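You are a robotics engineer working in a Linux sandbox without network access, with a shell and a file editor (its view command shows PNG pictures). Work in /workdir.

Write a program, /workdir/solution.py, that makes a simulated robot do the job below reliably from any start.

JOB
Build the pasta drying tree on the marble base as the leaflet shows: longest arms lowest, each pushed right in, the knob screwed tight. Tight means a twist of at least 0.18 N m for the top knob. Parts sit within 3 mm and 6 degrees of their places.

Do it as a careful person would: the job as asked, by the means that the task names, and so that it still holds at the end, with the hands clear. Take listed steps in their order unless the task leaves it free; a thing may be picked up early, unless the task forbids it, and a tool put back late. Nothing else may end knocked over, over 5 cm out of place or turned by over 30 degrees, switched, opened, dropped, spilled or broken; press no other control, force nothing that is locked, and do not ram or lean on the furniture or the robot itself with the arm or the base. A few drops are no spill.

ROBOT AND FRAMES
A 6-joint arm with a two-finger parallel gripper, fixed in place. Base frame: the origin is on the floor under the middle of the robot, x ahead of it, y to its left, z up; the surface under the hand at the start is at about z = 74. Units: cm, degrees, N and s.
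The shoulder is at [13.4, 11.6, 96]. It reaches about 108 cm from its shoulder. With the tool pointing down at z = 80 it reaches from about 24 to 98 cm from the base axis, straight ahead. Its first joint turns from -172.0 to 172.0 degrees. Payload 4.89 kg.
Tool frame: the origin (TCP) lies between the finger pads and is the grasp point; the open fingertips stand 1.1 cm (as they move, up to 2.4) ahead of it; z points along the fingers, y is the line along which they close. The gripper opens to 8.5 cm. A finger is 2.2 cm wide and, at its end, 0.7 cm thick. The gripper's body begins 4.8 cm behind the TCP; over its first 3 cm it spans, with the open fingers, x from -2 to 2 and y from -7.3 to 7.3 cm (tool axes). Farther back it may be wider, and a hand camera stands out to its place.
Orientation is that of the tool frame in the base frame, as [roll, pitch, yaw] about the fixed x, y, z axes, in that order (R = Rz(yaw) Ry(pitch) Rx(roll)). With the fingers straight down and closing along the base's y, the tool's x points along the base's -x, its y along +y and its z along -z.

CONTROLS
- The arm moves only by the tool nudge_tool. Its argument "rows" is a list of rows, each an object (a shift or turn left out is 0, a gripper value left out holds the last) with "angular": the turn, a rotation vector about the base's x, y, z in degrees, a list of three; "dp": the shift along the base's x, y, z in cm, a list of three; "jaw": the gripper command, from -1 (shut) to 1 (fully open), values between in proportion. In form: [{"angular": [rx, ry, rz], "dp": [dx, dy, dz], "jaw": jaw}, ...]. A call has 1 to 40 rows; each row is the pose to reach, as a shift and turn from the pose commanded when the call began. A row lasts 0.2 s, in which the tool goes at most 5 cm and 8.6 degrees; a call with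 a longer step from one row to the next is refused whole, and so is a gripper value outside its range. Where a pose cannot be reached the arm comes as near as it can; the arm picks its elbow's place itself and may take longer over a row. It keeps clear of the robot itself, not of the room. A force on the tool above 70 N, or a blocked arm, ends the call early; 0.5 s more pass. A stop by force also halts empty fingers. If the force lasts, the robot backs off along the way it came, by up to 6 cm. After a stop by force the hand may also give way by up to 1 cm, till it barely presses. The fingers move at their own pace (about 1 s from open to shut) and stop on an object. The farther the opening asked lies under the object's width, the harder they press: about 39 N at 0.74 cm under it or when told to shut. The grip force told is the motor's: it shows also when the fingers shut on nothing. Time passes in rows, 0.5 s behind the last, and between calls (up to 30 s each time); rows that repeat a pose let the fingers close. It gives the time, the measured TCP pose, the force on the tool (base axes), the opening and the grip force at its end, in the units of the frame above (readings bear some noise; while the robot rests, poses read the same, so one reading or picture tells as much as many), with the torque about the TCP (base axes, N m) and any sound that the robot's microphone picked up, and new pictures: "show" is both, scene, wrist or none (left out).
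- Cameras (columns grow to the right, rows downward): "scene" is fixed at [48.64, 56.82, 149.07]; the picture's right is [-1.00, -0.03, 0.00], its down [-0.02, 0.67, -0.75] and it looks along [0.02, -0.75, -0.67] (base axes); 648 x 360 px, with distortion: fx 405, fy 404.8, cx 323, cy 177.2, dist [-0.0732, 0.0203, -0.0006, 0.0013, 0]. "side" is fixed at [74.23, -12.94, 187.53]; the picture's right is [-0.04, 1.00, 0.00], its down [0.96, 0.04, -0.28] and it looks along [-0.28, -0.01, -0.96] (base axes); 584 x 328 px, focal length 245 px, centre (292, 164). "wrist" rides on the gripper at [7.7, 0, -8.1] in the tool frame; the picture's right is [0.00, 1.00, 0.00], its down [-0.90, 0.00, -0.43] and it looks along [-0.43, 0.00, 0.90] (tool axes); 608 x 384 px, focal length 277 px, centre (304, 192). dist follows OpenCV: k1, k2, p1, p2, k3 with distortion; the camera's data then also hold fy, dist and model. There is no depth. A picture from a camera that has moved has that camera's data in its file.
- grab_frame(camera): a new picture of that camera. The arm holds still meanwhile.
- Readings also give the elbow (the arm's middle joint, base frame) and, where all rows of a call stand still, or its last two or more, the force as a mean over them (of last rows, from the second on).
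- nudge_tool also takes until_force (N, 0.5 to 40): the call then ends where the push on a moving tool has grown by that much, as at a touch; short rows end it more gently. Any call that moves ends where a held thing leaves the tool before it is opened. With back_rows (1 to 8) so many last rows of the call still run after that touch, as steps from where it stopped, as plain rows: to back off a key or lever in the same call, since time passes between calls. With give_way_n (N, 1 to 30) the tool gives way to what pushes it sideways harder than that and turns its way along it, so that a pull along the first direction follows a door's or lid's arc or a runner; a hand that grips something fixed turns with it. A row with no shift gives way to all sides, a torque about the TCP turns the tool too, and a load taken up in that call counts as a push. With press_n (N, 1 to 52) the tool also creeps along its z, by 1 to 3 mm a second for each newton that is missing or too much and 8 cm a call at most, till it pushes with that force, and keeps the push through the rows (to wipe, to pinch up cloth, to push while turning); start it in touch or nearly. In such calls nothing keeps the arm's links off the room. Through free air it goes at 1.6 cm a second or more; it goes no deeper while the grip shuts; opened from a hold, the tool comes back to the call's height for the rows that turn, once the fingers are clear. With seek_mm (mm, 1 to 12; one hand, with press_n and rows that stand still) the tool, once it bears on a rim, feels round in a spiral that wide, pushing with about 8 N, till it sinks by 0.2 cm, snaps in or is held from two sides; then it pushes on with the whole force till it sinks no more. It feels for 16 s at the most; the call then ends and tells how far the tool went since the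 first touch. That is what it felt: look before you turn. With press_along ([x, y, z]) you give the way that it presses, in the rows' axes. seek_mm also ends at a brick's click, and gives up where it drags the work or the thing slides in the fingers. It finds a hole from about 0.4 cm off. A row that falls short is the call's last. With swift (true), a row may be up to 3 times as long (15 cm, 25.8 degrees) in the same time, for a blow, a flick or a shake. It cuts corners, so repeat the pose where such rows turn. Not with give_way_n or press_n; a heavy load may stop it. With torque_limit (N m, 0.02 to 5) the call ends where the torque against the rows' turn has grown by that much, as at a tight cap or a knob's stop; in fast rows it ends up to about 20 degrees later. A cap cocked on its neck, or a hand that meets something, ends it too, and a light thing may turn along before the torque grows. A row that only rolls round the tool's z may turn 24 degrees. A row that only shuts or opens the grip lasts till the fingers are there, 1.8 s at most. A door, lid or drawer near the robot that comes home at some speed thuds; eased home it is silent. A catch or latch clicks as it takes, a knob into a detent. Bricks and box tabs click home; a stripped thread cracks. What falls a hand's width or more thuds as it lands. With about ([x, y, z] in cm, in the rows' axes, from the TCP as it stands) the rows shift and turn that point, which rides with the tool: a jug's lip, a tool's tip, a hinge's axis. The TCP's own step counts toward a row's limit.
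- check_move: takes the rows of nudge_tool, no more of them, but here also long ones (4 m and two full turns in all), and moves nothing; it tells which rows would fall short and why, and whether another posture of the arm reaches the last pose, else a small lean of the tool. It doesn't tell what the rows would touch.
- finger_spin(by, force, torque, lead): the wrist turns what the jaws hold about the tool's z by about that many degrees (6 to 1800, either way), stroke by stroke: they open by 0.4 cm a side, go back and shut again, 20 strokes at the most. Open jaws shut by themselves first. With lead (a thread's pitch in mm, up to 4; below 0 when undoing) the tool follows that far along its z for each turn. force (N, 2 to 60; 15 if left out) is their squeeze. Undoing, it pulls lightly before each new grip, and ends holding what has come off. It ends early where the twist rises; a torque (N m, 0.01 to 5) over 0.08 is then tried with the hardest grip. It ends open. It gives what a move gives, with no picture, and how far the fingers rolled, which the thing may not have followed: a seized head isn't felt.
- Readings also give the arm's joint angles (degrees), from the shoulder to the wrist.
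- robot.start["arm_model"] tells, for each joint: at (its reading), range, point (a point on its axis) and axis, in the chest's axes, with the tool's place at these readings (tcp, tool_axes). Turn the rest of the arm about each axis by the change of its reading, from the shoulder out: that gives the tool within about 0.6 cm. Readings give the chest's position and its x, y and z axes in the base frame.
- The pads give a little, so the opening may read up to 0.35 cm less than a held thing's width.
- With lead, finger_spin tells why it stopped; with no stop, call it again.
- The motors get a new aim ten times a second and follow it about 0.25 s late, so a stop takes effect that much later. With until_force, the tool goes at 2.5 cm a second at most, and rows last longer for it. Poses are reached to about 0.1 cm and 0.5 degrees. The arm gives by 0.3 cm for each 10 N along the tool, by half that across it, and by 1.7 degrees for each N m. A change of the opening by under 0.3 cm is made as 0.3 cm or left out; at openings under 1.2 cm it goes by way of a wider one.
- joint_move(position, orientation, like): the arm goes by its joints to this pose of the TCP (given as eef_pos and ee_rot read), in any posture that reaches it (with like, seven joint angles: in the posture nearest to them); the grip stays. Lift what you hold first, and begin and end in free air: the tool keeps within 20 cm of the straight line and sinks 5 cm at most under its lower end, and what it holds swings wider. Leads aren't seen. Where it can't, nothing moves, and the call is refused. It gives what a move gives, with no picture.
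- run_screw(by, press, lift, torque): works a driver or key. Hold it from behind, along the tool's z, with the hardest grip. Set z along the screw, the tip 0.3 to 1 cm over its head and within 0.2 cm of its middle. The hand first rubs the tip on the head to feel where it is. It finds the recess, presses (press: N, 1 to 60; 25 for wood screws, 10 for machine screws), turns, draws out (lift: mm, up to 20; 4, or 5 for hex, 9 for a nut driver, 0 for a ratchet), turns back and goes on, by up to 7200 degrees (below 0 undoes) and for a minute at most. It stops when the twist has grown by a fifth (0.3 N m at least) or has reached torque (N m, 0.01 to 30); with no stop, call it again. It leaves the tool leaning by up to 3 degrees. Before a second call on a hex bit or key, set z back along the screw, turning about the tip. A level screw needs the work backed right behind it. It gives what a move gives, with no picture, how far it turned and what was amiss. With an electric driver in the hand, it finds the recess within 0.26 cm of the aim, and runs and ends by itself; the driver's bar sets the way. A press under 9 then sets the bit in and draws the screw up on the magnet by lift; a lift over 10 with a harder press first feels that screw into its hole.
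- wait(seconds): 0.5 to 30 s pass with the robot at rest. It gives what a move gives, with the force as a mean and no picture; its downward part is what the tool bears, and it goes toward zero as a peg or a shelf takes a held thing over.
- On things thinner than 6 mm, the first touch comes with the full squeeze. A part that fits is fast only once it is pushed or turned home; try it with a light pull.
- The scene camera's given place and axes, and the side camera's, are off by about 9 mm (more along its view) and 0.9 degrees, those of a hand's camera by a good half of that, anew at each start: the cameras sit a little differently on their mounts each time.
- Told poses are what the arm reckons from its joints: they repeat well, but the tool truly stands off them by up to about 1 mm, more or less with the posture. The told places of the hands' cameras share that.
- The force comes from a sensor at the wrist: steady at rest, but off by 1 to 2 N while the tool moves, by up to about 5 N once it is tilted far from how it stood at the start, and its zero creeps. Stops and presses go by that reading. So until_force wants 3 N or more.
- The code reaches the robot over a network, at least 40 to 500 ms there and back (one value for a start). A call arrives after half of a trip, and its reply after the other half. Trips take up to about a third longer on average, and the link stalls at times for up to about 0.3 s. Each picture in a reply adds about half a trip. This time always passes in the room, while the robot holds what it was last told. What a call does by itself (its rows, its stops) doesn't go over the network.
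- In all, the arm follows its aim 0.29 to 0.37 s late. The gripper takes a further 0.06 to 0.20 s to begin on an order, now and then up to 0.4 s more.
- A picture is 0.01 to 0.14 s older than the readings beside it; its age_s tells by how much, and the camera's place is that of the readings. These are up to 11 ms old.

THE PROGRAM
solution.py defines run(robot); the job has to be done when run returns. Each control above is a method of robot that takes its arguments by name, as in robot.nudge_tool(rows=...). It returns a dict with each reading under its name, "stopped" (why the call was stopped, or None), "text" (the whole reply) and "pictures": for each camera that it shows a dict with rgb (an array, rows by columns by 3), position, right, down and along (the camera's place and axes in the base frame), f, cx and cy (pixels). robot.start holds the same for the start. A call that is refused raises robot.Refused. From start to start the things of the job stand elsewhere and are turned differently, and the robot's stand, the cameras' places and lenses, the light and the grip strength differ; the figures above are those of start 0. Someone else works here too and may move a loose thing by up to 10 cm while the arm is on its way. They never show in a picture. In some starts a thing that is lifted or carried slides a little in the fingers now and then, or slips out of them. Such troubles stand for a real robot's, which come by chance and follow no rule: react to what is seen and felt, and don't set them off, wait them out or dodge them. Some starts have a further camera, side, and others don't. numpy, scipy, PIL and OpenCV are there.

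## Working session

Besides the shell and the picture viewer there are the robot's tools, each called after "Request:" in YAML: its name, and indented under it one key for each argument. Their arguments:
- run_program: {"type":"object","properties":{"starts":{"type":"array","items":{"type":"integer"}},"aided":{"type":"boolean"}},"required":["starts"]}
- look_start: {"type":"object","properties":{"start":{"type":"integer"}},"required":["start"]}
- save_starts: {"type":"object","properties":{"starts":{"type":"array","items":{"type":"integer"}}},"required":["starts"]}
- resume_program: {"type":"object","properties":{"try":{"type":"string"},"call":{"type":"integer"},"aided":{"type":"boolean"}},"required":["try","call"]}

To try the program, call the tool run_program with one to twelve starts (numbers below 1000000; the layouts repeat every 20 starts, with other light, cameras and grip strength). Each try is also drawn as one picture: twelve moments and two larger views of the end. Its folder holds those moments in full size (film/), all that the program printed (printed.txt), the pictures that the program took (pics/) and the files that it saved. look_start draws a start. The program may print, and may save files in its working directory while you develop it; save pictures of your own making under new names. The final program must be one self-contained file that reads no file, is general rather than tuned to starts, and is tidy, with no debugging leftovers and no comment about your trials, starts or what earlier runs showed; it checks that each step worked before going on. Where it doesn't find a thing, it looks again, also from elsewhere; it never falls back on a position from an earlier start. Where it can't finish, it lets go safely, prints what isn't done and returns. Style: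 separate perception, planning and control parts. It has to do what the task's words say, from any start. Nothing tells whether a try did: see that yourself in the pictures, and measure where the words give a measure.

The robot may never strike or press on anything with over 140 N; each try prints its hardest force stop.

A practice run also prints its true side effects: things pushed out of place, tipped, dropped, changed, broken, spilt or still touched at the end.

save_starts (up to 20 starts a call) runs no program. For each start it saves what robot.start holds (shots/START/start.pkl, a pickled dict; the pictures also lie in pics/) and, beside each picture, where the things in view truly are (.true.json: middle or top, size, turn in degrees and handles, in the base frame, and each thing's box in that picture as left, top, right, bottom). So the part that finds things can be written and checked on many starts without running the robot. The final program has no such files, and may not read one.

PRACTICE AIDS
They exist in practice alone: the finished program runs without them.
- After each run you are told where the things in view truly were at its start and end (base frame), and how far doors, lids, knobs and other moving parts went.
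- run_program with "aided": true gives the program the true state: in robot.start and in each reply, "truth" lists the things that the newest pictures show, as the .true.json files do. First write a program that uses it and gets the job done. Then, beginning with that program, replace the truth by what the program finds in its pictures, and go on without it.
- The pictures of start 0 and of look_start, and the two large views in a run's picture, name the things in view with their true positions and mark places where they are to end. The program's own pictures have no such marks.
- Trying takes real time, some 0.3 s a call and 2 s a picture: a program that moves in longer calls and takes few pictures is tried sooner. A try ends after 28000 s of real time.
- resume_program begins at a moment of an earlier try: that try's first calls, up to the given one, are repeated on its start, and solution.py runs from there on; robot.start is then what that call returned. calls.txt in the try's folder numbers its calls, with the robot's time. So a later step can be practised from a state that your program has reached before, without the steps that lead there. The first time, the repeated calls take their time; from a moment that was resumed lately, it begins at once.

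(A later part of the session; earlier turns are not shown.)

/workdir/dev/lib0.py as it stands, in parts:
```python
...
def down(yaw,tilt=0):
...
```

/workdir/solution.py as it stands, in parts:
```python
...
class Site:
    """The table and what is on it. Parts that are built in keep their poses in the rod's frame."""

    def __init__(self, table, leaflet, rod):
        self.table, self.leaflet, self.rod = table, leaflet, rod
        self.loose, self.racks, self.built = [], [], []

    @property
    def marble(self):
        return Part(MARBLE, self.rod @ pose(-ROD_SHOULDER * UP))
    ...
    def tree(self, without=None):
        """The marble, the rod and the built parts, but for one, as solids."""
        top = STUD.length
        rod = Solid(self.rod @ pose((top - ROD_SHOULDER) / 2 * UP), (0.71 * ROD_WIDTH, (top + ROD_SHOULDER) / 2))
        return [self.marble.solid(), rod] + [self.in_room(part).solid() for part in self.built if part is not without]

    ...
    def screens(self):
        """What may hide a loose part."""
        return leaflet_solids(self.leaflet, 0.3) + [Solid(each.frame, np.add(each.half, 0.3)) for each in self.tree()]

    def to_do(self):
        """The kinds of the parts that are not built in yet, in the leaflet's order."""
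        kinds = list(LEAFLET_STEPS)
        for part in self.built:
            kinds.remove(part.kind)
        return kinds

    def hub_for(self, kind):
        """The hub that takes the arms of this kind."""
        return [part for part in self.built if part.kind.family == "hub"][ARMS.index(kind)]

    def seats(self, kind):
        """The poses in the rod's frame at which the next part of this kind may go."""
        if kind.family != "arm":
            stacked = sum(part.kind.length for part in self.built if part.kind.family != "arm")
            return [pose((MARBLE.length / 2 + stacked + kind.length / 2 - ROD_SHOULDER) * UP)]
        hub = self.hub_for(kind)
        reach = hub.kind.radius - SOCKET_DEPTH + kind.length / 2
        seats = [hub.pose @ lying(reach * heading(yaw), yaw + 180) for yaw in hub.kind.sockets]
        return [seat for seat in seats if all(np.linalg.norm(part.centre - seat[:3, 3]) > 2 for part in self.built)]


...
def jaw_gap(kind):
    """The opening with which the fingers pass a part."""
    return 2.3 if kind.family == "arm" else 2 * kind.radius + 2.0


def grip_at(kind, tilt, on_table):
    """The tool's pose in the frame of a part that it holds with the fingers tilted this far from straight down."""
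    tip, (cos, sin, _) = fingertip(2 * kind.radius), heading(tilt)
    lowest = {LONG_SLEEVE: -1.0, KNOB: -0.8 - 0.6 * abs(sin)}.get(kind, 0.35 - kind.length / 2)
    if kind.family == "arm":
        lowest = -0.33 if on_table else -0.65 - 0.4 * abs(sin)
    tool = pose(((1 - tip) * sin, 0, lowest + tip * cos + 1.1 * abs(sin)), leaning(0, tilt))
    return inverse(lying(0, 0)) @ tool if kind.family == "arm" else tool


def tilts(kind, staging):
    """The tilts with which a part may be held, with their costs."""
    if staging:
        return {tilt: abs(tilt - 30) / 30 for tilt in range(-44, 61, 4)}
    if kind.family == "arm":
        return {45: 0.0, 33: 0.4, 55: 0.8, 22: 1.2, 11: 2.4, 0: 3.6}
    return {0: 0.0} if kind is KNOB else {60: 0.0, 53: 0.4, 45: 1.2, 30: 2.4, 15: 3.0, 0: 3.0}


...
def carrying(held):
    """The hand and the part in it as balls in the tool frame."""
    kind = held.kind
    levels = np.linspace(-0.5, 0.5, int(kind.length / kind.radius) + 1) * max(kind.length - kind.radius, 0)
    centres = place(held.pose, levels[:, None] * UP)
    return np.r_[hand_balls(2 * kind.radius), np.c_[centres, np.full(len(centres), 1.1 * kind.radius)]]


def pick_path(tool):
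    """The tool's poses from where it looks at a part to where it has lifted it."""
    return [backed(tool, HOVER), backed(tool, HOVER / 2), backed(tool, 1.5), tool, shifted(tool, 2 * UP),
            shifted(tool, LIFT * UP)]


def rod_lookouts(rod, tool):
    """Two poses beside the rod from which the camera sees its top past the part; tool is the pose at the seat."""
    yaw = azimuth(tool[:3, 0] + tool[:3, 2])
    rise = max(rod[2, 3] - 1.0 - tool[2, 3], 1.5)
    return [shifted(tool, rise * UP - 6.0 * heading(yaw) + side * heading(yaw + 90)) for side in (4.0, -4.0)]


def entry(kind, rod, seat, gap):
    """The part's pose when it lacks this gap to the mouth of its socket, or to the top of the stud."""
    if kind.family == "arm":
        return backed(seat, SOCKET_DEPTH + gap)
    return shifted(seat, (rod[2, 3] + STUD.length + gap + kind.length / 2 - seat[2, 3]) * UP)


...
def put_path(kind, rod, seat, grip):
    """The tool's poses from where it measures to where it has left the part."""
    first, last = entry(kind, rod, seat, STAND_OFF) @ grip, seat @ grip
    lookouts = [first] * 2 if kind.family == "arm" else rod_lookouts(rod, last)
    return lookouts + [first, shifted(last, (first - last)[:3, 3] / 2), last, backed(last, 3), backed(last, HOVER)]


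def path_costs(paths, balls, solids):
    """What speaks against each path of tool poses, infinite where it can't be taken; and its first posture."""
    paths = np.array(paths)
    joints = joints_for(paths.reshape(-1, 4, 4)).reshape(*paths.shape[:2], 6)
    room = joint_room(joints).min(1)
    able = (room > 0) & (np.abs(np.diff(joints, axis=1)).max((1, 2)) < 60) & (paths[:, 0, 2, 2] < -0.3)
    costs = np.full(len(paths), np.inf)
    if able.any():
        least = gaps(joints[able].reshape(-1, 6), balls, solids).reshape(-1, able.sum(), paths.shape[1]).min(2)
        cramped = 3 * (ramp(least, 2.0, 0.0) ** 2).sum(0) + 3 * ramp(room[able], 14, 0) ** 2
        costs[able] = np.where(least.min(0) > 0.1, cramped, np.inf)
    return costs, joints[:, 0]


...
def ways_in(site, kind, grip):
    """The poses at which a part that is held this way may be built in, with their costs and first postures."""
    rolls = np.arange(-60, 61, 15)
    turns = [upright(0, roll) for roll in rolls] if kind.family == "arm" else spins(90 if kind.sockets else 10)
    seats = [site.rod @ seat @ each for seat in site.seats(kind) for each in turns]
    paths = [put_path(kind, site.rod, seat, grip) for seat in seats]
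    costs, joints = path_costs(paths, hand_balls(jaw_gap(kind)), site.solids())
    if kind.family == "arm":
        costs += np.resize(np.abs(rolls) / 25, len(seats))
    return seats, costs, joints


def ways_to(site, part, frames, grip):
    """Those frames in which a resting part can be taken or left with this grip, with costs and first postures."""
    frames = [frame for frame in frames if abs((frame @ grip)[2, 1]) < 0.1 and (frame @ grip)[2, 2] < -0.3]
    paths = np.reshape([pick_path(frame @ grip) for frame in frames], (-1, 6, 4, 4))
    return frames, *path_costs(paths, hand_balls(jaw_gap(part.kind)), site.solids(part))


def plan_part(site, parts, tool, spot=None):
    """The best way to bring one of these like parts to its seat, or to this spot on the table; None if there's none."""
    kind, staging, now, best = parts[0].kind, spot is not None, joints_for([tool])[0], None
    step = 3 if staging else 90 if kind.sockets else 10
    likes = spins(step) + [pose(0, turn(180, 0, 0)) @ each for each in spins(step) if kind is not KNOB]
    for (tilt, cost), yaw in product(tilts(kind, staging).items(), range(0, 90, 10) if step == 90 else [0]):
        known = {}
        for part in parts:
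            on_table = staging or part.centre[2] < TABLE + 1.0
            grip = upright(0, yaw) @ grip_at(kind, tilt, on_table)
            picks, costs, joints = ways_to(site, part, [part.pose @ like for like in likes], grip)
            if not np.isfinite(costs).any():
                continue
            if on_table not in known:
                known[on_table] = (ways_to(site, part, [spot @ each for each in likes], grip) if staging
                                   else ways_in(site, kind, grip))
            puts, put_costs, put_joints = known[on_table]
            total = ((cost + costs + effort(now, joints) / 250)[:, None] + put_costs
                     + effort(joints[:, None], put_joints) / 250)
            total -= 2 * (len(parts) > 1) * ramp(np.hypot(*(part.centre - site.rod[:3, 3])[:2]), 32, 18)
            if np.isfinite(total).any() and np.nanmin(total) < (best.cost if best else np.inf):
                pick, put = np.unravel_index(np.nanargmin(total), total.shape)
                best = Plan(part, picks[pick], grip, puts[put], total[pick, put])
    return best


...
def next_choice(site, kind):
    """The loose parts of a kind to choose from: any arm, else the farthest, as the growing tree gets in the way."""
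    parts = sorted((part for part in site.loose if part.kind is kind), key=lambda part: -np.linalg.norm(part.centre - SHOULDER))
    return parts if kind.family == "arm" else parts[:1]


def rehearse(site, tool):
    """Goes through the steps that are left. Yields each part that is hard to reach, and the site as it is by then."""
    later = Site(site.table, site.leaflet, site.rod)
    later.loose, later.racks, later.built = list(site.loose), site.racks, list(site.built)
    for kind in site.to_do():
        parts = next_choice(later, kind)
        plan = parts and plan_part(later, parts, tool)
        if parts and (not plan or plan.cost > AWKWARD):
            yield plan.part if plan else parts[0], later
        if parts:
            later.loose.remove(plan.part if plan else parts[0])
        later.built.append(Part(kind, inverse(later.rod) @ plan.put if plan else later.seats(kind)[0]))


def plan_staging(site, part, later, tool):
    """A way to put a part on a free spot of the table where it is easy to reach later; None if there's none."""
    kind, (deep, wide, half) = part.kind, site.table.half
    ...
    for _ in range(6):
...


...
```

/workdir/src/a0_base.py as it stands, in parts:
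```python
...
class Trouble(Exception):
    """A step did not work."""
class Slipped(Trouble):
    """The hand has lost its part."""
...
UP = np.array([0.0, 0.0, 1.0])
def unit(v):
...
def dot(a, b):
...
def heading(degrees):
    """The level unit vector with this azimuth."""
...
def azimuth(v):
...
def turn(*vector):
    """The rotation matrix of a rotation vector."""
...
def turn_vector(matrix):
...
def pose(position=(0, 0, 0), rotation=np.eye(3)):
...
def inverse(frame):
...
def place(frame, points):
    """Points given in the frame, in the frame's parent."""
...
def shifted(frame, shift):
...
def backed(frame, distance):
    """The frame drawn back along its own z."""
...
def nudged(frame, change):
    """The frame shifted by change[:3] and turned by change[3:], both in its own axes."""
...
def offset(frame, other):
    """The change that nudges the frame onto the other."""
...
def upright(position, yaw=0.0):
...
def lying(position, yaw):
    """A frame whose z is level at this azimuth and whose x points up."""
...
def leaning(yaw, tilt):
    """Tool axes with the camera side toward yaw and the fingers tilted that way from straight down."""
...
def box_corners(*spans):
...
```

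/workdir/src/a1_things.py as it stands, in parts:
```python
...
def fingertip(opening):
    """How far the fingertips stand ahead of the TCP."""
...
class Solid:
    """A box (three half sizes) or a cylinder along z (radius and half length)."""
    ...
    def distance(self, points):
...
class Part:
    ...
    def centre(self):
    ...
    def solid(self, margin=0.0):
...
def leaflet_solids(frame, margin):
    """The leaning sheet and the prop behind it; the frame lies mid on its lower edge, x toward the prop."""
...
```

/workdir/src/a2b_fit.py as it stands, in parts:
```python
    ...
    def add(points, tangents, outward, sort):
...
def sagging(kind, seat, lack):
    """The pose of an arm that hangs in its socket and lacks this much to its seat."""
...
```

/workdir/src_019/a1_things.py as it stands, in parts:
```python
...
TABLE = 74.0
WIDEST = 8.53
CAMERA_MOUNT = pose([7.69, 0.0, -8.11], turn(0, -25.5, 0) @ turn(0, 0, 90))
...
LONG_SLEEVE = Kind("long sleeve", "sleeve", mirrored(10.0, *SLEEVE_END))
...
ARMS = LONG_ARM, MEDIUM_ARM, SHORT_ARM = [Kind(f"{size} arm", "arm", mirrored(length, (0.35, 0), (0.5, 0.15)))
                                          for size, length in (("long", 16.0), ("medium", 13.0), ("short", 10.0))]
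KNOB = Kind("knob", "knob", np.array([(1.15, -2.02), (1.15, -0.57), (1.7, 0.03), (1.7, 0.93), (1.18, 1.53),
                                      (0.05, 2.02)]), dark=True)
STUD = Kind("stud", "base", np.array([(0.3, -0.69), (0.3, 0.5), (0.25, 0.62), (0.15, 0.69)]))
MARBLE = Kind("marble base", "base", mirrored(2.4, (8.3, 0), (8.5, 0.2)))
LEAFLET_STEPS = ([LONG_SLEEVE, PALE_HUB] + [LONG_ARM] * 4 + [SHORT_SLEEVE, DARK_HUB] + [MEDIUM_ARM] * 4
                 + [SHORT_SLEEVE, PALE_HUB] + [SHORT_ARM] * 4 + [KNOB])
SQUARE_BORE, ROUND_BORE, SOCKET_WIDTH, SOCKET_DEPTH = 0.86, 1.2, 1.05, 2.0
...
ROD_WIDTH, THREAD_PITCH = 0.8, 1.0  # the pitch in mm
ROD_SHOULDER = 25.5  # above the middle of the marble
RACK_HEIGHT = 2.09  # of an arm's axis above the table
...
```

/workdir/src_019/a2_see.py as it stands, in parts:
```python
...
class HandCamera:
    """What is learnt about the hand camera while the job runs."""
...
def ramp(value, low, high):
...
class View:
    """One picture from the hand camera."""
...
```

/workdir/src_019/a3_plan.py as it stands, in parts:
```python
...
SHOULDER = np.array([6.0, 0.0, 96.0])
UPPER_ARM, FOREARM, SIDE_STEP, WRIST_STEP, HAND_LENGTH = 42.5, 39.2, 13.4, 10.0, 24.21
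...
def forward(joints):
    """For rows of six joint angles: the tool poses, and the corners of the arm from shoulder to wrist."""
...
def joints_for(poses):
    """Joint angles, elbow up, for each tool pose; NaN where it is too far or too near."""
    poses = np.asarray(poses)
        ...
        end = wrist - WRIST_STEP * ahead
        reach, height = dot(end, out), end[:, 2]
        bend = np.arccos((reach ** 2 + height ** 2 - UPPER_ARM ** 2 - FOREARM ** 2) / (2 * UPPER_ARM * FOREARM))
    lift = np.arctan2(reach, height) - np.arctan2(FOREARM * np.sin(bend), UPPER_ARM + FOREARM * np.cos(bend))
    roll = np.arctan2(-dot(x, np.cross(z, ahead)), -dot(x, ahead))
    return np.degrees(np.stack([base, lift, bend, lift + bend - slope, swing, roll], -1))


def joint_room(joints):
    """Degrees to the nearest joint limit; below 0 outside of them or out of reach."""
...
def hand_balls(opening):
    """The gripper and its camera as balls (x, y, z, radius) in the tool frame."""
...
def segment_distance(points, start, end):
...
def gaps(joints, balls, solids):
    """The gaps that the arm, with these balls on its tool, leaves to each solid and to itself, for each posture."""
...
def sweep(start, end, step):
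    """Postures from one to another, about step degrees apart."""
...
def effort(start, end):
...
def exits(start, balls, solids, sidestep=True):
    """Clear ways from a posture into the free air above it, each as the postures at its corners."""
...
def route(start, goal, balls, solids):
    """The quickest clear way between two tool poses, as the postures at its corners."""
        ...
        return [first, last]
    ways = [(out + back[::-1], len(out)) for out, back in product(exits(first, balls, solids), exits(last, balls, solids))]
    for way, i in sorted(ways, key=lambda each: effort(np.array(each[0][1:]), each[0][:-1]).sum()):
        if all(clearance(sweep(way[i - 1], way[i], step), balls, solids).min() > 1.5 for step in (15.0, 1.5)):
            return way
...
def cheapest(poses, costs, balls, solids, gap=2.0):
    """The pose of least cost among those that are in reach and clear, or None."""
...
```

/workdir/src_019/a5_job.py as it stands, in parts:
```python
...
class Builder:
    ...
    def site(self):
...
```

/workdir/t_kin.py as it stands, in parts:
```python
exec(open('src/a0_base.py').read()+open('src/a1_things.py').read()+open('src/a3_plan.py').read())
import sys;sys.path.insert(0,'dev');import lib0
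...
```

```bash
cd /workdir; python - <<'E'
import re
p='src/a3_plan.py';s=open(p).read()
s=s.replace('''    """Joint angles, elbow up, for each tool pose; NaN where it is too far or too near."""''','''    """Joint angles, elbow up, for each tool pose; stretched out where it is too far, NaN where it is too near."""''')
s=s.replace('''        reach, height = dot(end, out), end[:, 2]
        bend = np.arccos((reach ** 2 + height ** 2 - UPPER_ARM ** 2 - FOREARM ** 2) / (2 * UPPER_ARM * FOREARM))
''','''    reach, height = dot(end, out), end[:, 2]
    cosine = (reach ** 2 + height ** 2 - UPPER_ARM ** 2 - FOREARM ** 2) / (2 * UPPER_ARM * FOREARM)
    bend = np.arccos(np.clip(cosine, -1, 1))
''')
s=s.replace('''    ways = [(out + back[::-1], len(out)) for out, back in product(exits(first, balls, solids), exits(last, balls, solids))]
''','''    ways = [(out + back[::-1], len(out))
            for out, back in product(exits(first, balls, solids), exits(last, balls, solids))]
''')
open(p,'w').write(s)
E
cat > src/a3b_grasp.py <<'E'

# ---- Where things are, and where they belong ----

class Site:
    """The table and what is on it. Parts that are built in keep their poses in the rod's frame."""

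    def __init__(self, table, leaflet, rod):
        self.table, self.leaflet, self.rod = table, leaflet, rod
        self.loose, self.racks, self.built = [], [], []

    @property
    def marble(self):
        return Part(MARBLE, self.rod @ pose(-ROD_SHOULDER * UP))

    def in_room(self, part):
        return Part(part.kind, self.rod @ part.pose)

    def tree(self, without=None):
        """The marble, the rod and the built parts, but for one, as solids."""
        top = STUD.length
        rod = Solid(self.rod @ pose((top - ROD_SHOULDER) / 2 * UP), (0.71 * ROD_WIDTH, (top + ROD_SHOULDER) / 2))
        return [self.marble.solid(), rod] + [self.in_room(part).solid() for part in self.built if part is not without]

    def solids(self, without=None):
        """All that the arm has to keep clear of, but for one part and the rack that it lies in."""
        deep, wide, _ = self.table.half
        top = self.table.frame @ pose(self.table.half[2] * UP)
        room = [Solid(top @ pose(-10 * UP), (300, 300, 10)), Solid(top @ pose((deep + 104, 0, 0)), (100, 300, 28))]
        room += [Solid(top @ pose((0, side * (wide + 106), 0)), (300, 100, 16)) for side in (1, -1)]
        racks = [rack for rack in self.racks if not without or rack.distance(without.centre) > 1.0]
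        loose = [part.solid() for part in self.loose if part is not without]
        return room + leaflet_solids(self.leaflet, 0.7) + racks + loose + self.tree(without)

    def screens(self):
        """What may hide a loose part."""
        return leaflet_solids(self.leaflet, 0.3) + [Solid(each.frame, np.add(each.half, 0.3)) for each in self.tree()]

    def to_do(self):
        """The kinds of the parts that are not built in yet, in the leaflet's order."""
        kinds = list(LEAFLET_STEPS)
        for part in self.built:
            kinds.remove(part.kind)
        return kinds

    def built_in(self, family):
        return [part for part in self.built if part.kind.family == family]

    def hub_for(self, kind):
        """The hub that takes the arms of this kind."""
        return self.built_in("hub")[ARMS.index(kind)]

    def seats(self, kind):
        """The poses in the rod's frame at which the next part of this kind may go."""
        if kind not in ARMS:
            stacked = sum(part.kind.length for part in self.built if part.kind not in ARMS)
            return [pose((MARBLE.length / 2 + stacked + kind.length / 2 - ROD_SHOULDER) * UP)]
        hub = self.hub_for(kind)
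        reach = hub.kind.radius - SOCKET_DEPTH + kind.length / 2
        seats = [hub.pose @ lying(reach * heading(yaw), yaw + 180) for yaw in hub.kind.sockets]
        return [seat for seat in seats if all(np.linalg.norm(part.centre - seat[:3, 3]) > 3 for part in self.built)]


# ---- Grasps ----

HOVER, LIFT, STAND_OFF = 7.0, 6.0, 1.5


def jaw_gap(kind):
    """The opening with which the fingers pass a part."""
    return 2.3 if kind in ARMS else 2 * kind.radius + 2.0


def has_fallen(part):
    """Whether a part rests otherwise than it was laid out."""
    return abs(part.centre[2] - TABLE - RACK_HEIGHT) > 0.15 if part.kind in ARMS else not part.stands


def grip_at(kind, tilt, shallow=False):
    """The tool's pose in the frame of a part that it holds with the fingers tilted this far from straight down.

    A shallow grip keeps the fingers off what the part lies on."""
    tip, (cos, sin, _) = fingertip(2 * kind.radius), heading(tilt)
    lowest = {LONG_SLEEVE: -1.0, KNOB: -0.8 - 0.6 * abs(sin)}.get(kind, 0.35 - kind.length / 2)
    if kind in ARMS:
        lowest = -0.33 if shallow else -0.65 - 0.4 * abs(sin)
    tool = pose(((1 - tip) * sin, 0, lowest + tip * cos + 1.1 * abs(sin)), leaning(0, tilt))
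    return inverse(lying(0, 0)) @ tool if kind in ARMS else backed(tool, 0.4 * shallow)


def tilts(kind, staging):
    """The tilts with which a part may be held, with their costs."""
    if staging:
        return {tilt: abs(tilt - 30) / 30 for tilt in range(-44, 61, 4)}
    if kind in ARMS:
        return {45: 0.0, 33: 0.4, 55: 0.8, 22: 1.2, 11: 2.4, 0: 3.6}
    return {0: 0.0} if kind is KNOB else {60: 0.0, 53: 0.4, 45: 1.2, 30: 2.4, 15: 3.0, 0: 3.0}


def spins(step):
    return [upright(0, yaw) for yaw in range(0, 360, step)]


def like_poses(kind, frame, step):
    """The poses, step degrees apart, that are as good as this one for a part of this kind."""
    ends = [frame] if kind is KNOB else [frame, frame @ pose(0, turn(180, 0, 0))]
    return [end @ each for end in ends for each in spins(step)]


def carrying(held):
    """The hand and the part in it as balls in the tool frame."""
    kind = held.kind
    levels = np.linspace(-0.5, 0.5, int(kind.length / kind.radius) + 1) * max(kind.length - kind.radius, 0)
    centres = place(held.pose, levels[:, None] * UP)
    return np.r_[hand_balls(2 * kind.radius), np.c_[centres, np.full(len(centres), 1.1 * kind.radius)]]


# ---- Paths of the tool ----

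def pick_path(tool):
    """The tool's poses from where it looks at a part to where it has lifted it."""
    return [backed(tool, HOVER), backed(tool, HOVER / 2), backed(tool, 1.5), tool, shifted(tool, 2 * UP),
            shifted(tool, LIFT * UP)]


def rod_lookouts(rod, tool):
    """Two poses beside the rod from which the camera sees its top past the part; tool is the pose at the seat."""
    yaw = azimuth(tool[:3, 0] + tool[:3, 2])
    rise = max(rod[2, 3] - 1.0 - tool[2, 3], 1.5)
    return [shifted(tool, rise * UP - 6.0 * heading(yaw) + side * heading(yaw + 90)) for side in (4.0, -4.0)]


def climb(beside, above):
    """The corner of the way from a pose beside the rod to one above it."""
    return shifted(above, 0.6 * (beside - above)[:3, 3] * (1, 1, 0))


def entry(kind, rod, seat, gap):
    """The part's pose when it lacks this gap to the mouth of its socket, or to the top of the stud."""
    if kind in ARMS:
        return backed(seat, SOCKET_DEPTH + gap)
    return shifted(seat, (rod[2, 3] + STUD.length + gap + kind.length / 2 - seat[2, 3]) * UP)


def put_path(kind, rod, seat, grip):
    """The tool's poses from where it measures to where it has left the part."""
    first, last = entry(kind, rod, seat, STAND_OFF) @ grip, seat @ grip
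    lookouts = [] if kind in ARMS else rod_lookouts(rod, last)
    corner = [climb(lookouts[-1], first)] if lookouts else []
    halfway = shifted(last, (first - last)[:3, 3] / 2)
    return lookouts + corner + [first, halfway, last, backed(last, 3), backed(last, HOVER)]


def socket_lookouts(site, seat, held):
    """Two tool poses near a socket: one at which the held arm's tip stands out, and one that shows the socket."""
    half, axis, aside = held.kind.length / 2, seat[:3, 2], np.cross(UP, seat[:3, 2])
    moves = box_corners((1.5, 3, 5, 7, 9), (0, 2.5, -2.5, 4, -4, 6, -6), (0, 2, 5), (0, 12, 24))
    frames = np.array([pose(seat[:3, 3] - (SOCKET_DEPTH + gap) * axis + side * aside + rise * UP,
                            turn(*-tilt * aside) @ seat[:3, :3]) for gap, side, rise, tilt in moves])
    tools, detours = frames @ inverse(held.pose), np.linalg.norm(moves * (1, 1, 1, 0.25), axis=1)
    cameras = tools @ CAMERA_MOUNT
    tips, tails, eyes = frames[:, :3] @ (0, 0, half, 1), frames[:, :3] @ (0, 0, -half, 1), cameras[:, :3, 3]

    sight = tips + np.linspace(0, 45, 90)[:, None, None] * unit(tips - eyes)
    wood = site.tree()[1:] + site.racks + [part.solid() for part in site.loose] + leaflet_solids(site.leaflet, 0)
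    to_wood, to_marble, to_table = (np.min([solid.distance(sight).min(0) for solid in solids], 0)
                                    for solids in (wood, site.tree()[:1], [site.table]))
    tip_costs = 30 * ramp(to_wood, 1.6, 0.3) + 10 * ramp(to_marble, 2.0, 0.3) + 15 * (to_table > 0)

    mouth = place(seat, (half - SOCKET_DEPTH) * UP)
    x, y, z = np.einsum("nij,pni->jpn", cameras[:, :3, :3], np.array([[mouth], [mouth + 3.5 * axis]]) - eyes)
    off_centre = np.maximum(np.abs(x) / 1.0, np.abs(y) / 0.62) / np.maximum(z, 0.1)
    sight = mouth + np.linspace(0, 1, 30)[:, None] * (eyes - mouth)[:, None]
    socket_costs = (30 * ramp(off_centre.max(0), 0.8, 1.1) + 20 * ramp(unit(mouth - eyes) @ axis, 0.45, 0.15)
                    + 20 * ramp(segment_distance(sight, tails, tips).min(1), 1.1, 0.5))
    found = [cheapest(tools, costs + detours, carrying(held), site.solids(), 1.0) for costs in (tip_costs, socket_costs)]
    return [tools[0] if each is None else each for each in found]


def path_costs(paths, balls, solids):
    """What speaks against each path of tool poses, infinite where it can't be taken; and its first posture."""
    paths = np.array(paths)
    joints = joints_for(paths.reshape(-1, 4, 4)).reshape(*paths.shape[:2], 6)
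    room = joint_room(joints).min(1)
    able = (room > 0) & (np.abs(np.diff(joints, axis=1)).max((1, 2)) < 60) & (paths[:, 0, 2, 2] < -0.3)
    costs = np.full(len(paths), np.inf)
    if able.any():
        least = gaps(joints[able].reshape(-1, 6), balls, solids).reshape(-1, able.sum(), paths.shape[1]).min(2)
        cramped = 3 * (ramp(least, 2.0, 0.0) ** 2).sum(0) + 3 * ramp(room[able], 14, 0) ** 2
        costs[able] = np.where(least.min(0) > 0.1, cramped, np.inf)
    return costs, joints[:, 0]


def push_path(site, part, yaw):
    """Tool poses for pushing on a built arm's end with the side of the shut fingers; None if it is out of reach.

    They lie off the end, before it and at it. The way rises, as the end of a sagging arm does when it goes in."""
    seat = site.rod @ upright(0, yaw) @ part.pose
    axis, end = seat[:3, 2], place(sagging(part.kind, seat, 0), -part.kind.length / 2 * UP)
    lead = SOCKET_DEPTH * (axis + PUSH_SLOPE * UP)
    choices, paths = box_corners((1, -1), (0, 10, -10, 20, -20), (0, 15, -15, 30, -30, 45, -45)), []
    for facing, tilt, roll in choices:
        axes = turn(*roll * axis) @ leaning(azimuth(facing * axis), tilt)
        home = pose(end - axes @ (facing * (1.1 + 0.35 * abs(heading(tilt)[1])), 0, fingertip(0) - 1.6), axes)
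        paths.append([shifted(home, -lead - 2 * axis), shifted(home, -lead), home])
    costs = path_costs(paths, hand_balls(0), site.solids(part))[0] + np.abs(choices) @ (0, 1 / 20, 1 / 30)
    return paths[costs.argmin()] if np.isfinite(costs).any() else None


PUSH_SLOPE = 1.2


# ---- Choosing how to bring a part to its place ----

@dataclass
class Plan:
    part: Part
    pick: np.ndarray  # the one of the part's like poses that the grip refers to
    grip: np.ndarray
    put: np.ndarray
    cost: float


def ways_in(site, kind, grip):
    """The poses at which a part that is held this way may be built in, with their costs and first postures."""
    rolls = np.arange(-60, 61, 15)
    turns = [upright(0, roll) for roll in rolls] if kind in ARMS else spins(90 if kind.sockets else 10)
    seats = [site.rod @ seat @ each for seat in site.seats(kind) for each in turns]
    paths = [put_path(kind, site.rod, seat, grip) for seat in seats]
    costs, joints = path_costs(paths, hand_balls(jaw_gap(kind)), site.solids())
    if kind in ARMS:
        costs += np.resize(np.abs(rolls) / 25, len(seats))
    return seats, costs, joints


def ways_to(site, part, frames, grip):
    """Those frames in which a resting part can be taken or left with this grip, with costs and first postures."""
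    frames = [frame for frame in frames if abs((frame @ grip)[2, 1]) < 0.1 and (frame @ grip)[2, 2] < -0.3]
    paths = np.reshape([pick_path(frame @ grip) for frame in frames], (-1, 6, 4, 4))
    return frames, *path_costs(paths, hand_balls(jaw_gap(part.kind)), site.solids(part))


def plan_part(site, parts, tool, spot=None):
    """The best way to bring one of these like parts to its seat, or to this spot on the table; None if there's none."""
    kind, staging, now, best = parts[0].kind, spot is not None, joints_for([tool])[0], None
    step = 3 if staging else 90 if kind.sockets else 10
    for (tilt, cost), yaw in product(tilts(kind, staging).items(), range(0, 90, 10) if step == 90 else [0]):
        known = {}
        for part in parts:
            shallow = has_fallen(part) or staging and kind in ARMS
            grip = upright(0, yaw) @ grip_at(kind, tilt, shallow)
            picks, costs, joints = ways_to(site, part, like_poses(kind, part.pose, step), grip)
            if not np.isfinite(costs).any():
                continue
            if shallow not in known:
                known[shallow] = (ways_to(site, part, like_poses(kind, spot, step), grip) if staging
                                  else ways_in(site, kind, grip))
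            puts, put_costs, put_joints = known[shallow]
            total = ((cost + costs + effort(now, joints) / 250)[:, None] + put_costs
                     + effort(joints[:, None], put_joints) / 250)
            total -= 2 * (len(parts) > 1) * ramp(np.hypot(*(part.centre - site.rod[:3, 3])[:2]), 32, 18)
            if np.isfinite(total).any() and np.nanmin(total) < (best.cost if best else np.inf):
                pick, put = np.unravel_index(np.nanargmin(total), total.shape)
                best = Plan(part, picks[pick], grip, puts[put], total[pick, put])
    return best


AWKWARD = 10.0  # the cost from which a part is better put down somewhere else first


def next_choice(site, kind):
    """The loose parts of a kind to choose from: any arm, else the farthest, as the growing tree gets in the way."""
    parts = [part for part in site.loose if part.kind is kind]
    return parts if kind in ARMS else sorted(parts, key=lambda part: np.linalg.norm(part.centre - SHOULDER))[-1:]


def rehearse(site, tool):
    """Goes through the steps that are left. Yields each part that is hard to reach, and the site as it is by then."""
    later = Site(site.table, site.leaflet, site.rod)
    later.loose, later.racks, later.built = list(site.loose), site.racks, list(site.built)
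    for kind in site.to_do():
        parts = next_choice(later, kind)
        plan = parts and plan_part(later, parts, tool)
        if parts and (not plan or plan.cost > AWKWARD):
            yield plan.part if plan else parts[0], later
        if parts:
            later.loose.remove(plan.part if plan else parts[0])
        later.built.append(Part(kind, inverse(later.rod) @ plan.put if plan else later.seats(kind)[0]))


def free_spots(site, part):
    """A few poses at which the part may rest on the table, the handiest first."""
    kind, (deep, wide, half) = part.kind, site.table.half
    spots = box_corners(np.arange(6 - deep, deep - 6, 3), np.arange(6 - wide, wide - 6, 3), [half])
    spots = place(site.table.frame, spots)
    room = np.min([solid.distance(spots + UP) for solid in site.solids(part)[1:] + site.racks], 0)
    room -= kind.length / 2 if kind in ARMS else kind.radius
    costs = (np.abs(np.hypot(*(spots - SHOULDER)[:, :2].T) - 62) / 10 + np.linalg.norm(spots - part.centre, axis=1) / 60
             + 4 * ramp(room, 9, 3) + 99 * (room < 3) + 4 * ramp(np.hypot(*(spots - site.rod[:3, 3])[:, :2].T), 30, 15))
    for _ in range(6):
        spot = spots[costs.argmin()]
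        costs[np.linalg.norm(spots - spot, axis=1) < 7] = np.inf
        yield (lying(spot + kind.radius * UP, azimuth(spot - SHOULDER) + 40) if kind in ARMS
               else upright(spot + kind.length / 2 * UP))


def plan_staging(site, part, later, tool):
    """A way to put a part on a free spot of the table where it is easy to reach later; None if there's none."""
    for spot in free_spots(site, part):
        onward = plan_part(later, [Part(part.kind, spot)], tool)
        plan = onward and onward.cost < AWKWARD and plan_part(site, [part], tool, spot)
        if plan:
            return plan
    return None


def places_to_leave(site, held, origin):
    """Poses at which the held part can be left: where it came from, then free spots of the table."""
    yield origin
    part = Part(held.kind, origin)
    for spot in free_spots(site, part):
        frames, costs, _ = ways_to(site, part, like_poses(part.kind, spot, 3), inverse(held.pose))
        if np.isfinite(costs).any():
            yield frames[costs.argmin()]

E
cat > src/a4_control.py <<'E'

# ======================================================================================
# Control: moves, the gripper and pictures.
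# ======================================================================================

class Arm:
    """Drives the robot, and keeps track of where its tool is and what it holds."""

    def __init__(self, robot):
        self.robot = robot
        self.reply = robot.start
        self.pose = self.measured()  # as commanded
        self.jaw = WIDEST
        self.held = None  # the part in the hand, with its pose in the tool frame
        self.hand_camera = HandCamera()

    def measured(self):
        return pose(self.reply["eef_pos"], Rotation.from_euler("xyz", self.reply["ee_rot"], degrees=True).as_matrix())

    @property
    def opening(self):
        return self.reply["grip_width"]

    @property
    def stopped(self):
        return self.reply["stopped"] or ""

    @property
    def load(self):
        """The pose of the held part."""
        return self.pose @ self.held.pose

    def tool_for(self, frame):
        """The tool's pose that brings the held part to this pose."""
        return frame @ inverse(self.held.pose)

    def balls(self):
        return carrying(self.held) if self.held else np.r_[hand_balls(self.opening), hand_balls(self.jaw)]

    def call(self, control, **arguments):
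        try:
            self.reply = control(**arguments)
        except self.robot.Refused as refusal:
            raise Trouble(f"the robot refused a call: {refusal}") from refusal

    def send(self, poses, **options):
        """Runs one row for each pose. Returns whether the move ended early, which only its options may allow."""
        while poses:
            rows = []
            for each in poses[:40]:
                swing = turn_vector(each[:3, :3] @ self.pose[:3, :3].T)
                if np.linalg.norm(swing) > 165:
                    break
                rows.append({"dp": (each - self.pose)[:3, 3].tolist(), "angular": swing.tolist(),
                             "jaw": float(np.clip(2 * self.jaw / WIDEST - 1, -1, 1))})
            self.call(self.robot.nudge_tool, rows=rows, **options)
            self.pose, poses = poses[len(rows) - 1], poses[len(rows):]
            miss = offset(self.pose, self.measured())
            if self.stopped or np.linalg.norm(miss[:3]) > 1.0 or np.linalg.norm(miss[3:]) > 3.0:
                self.pose = self.measured()
                self.check_grip()
                if not options:
                    raise Trouble(self.stopped or "the arm fell short of its aim")
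                return True
        return False

    def move(self, *goals, step=3.0, **options):
        """Goes straight from goal to goal, by at most step for each row."""
        if joint_room(joints_for(goals)).min() < -5:
            raise Trouble("the pose is out of reach")
        poses, last = [], self.pose
        for goal in goals:
            change = offset(last, goal)
            count = int(max(np.linalg.norm(change[:3]) / step, np.linalg.norm(change[3:]) / 6.0)) + 1
            poses += [nudged(last, change * (i + 1) / count) for i in range(count)]
            last = goal
        return self.send(poses, **options)

    def feel(self, goal, step, force):
        """Goes straight toward the goal until the force has grown by this much. Returns whether it has."""
        way = unit((goal - self.pose)[:3, 3] + 1e-9)
        touched = self.move(goal, step=step, until_force=force)
        if "on the row's line" in self.stopped:
            self.pose = shifted(goal, way * ((self.pose - goal)[:3, 3] @ way))
        return touched

    def go(self, goal, solids):
        """Takes the tool to a pose by a way that is clear of the solids, with a short halt at each corner."""
        corners, poses = route(self.pose, goal, self.balls(), solids), [self.pose]
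        for start, end in zip(corners, corners[1:]):
            if np.abs(end - start).max() < 0.01:
                continue
            way = forward(sweep(start, end, 0.4))[0]
            for here, onward in zip(way, way[1:]):
                change = offset(poses[-1], onward)
                if np.linalg.norm(change[:3]) > 4.8 or np.linalg.norm(change[3:]) > 8.3:
                    poses.append(here)
            poses += [way[-1]] * 2
        self.send(poses[1:])

    def seek(self, force):
        """Feels round for a hole straight below, and pushes what is held into it."""
        self.send([self.pose] * 2, press_n=force, press_along=[0, 0, -1], seek_mm=2)
        self.pose = self.measured()

    def spin(self, degrees, torque):
        """Screws what lies between the fingers. Returns how far they rolled, and whether the torque was reached."""
        self.held = None
        self.call(self.robot.finger_spin, by=degrees, force=20, torque=torque, lead=THREAD_PITCH * np.sign(degrees))
        self.pose, self.jaw = self.measured(), self.opening
        return abs(self.reply["fingers rolled"]), "torque asked" in self.stopped

    def set_jaw(self, opening):
        self.jaw = opening
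        self.send([self.pose])

    def grip(self, part):
        """Shuts the fingers on a part, whose pose is given in the room. They bring it to the middle between them."""
        self.set_jaw(0.0)
        tool = nudged(self.pose, offset(self.pose, self.measured()) * (1, 0, 1, 0, 1, 0))
        self.held = Part(part.kind, inverse(tool) @ part.pose)
        self.check_grip()

    def check_grip(self):
        kind = self.held and self.held.kind
        if kind and ("left the tool" in self.stopped or not 1.3 * kind.radius < self.opening < 2 * kind.radius + 0.3):
            self.held = None
            raise Slipped(f"the {kind.name} is not in the hand")

    def release(self, kind):
        """Opens the fingers and draws them back from a part of this kind."""
        self.held = None
        self.set_jaw(jaw_gap(kind))
        self.move(backed(self.pose, 2), backed(self.pose, HOVER), step=1.5)

    def look(self):
        """A picture from the hand camera, once the arm has settled. It also keeps the commanded pose from drifting."""
        self.call(self.robot.nudge_tool, rows=[{}], show="wrist")
        view = View(self.reply["pictures"]["wrist"], self.hand_camera, self.opening)
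        self.pose = nudged(self.pose, offset(self.pose, view.tool) / 8)
        self.check_grip()
        return view
E
```

```text
(no output)
```

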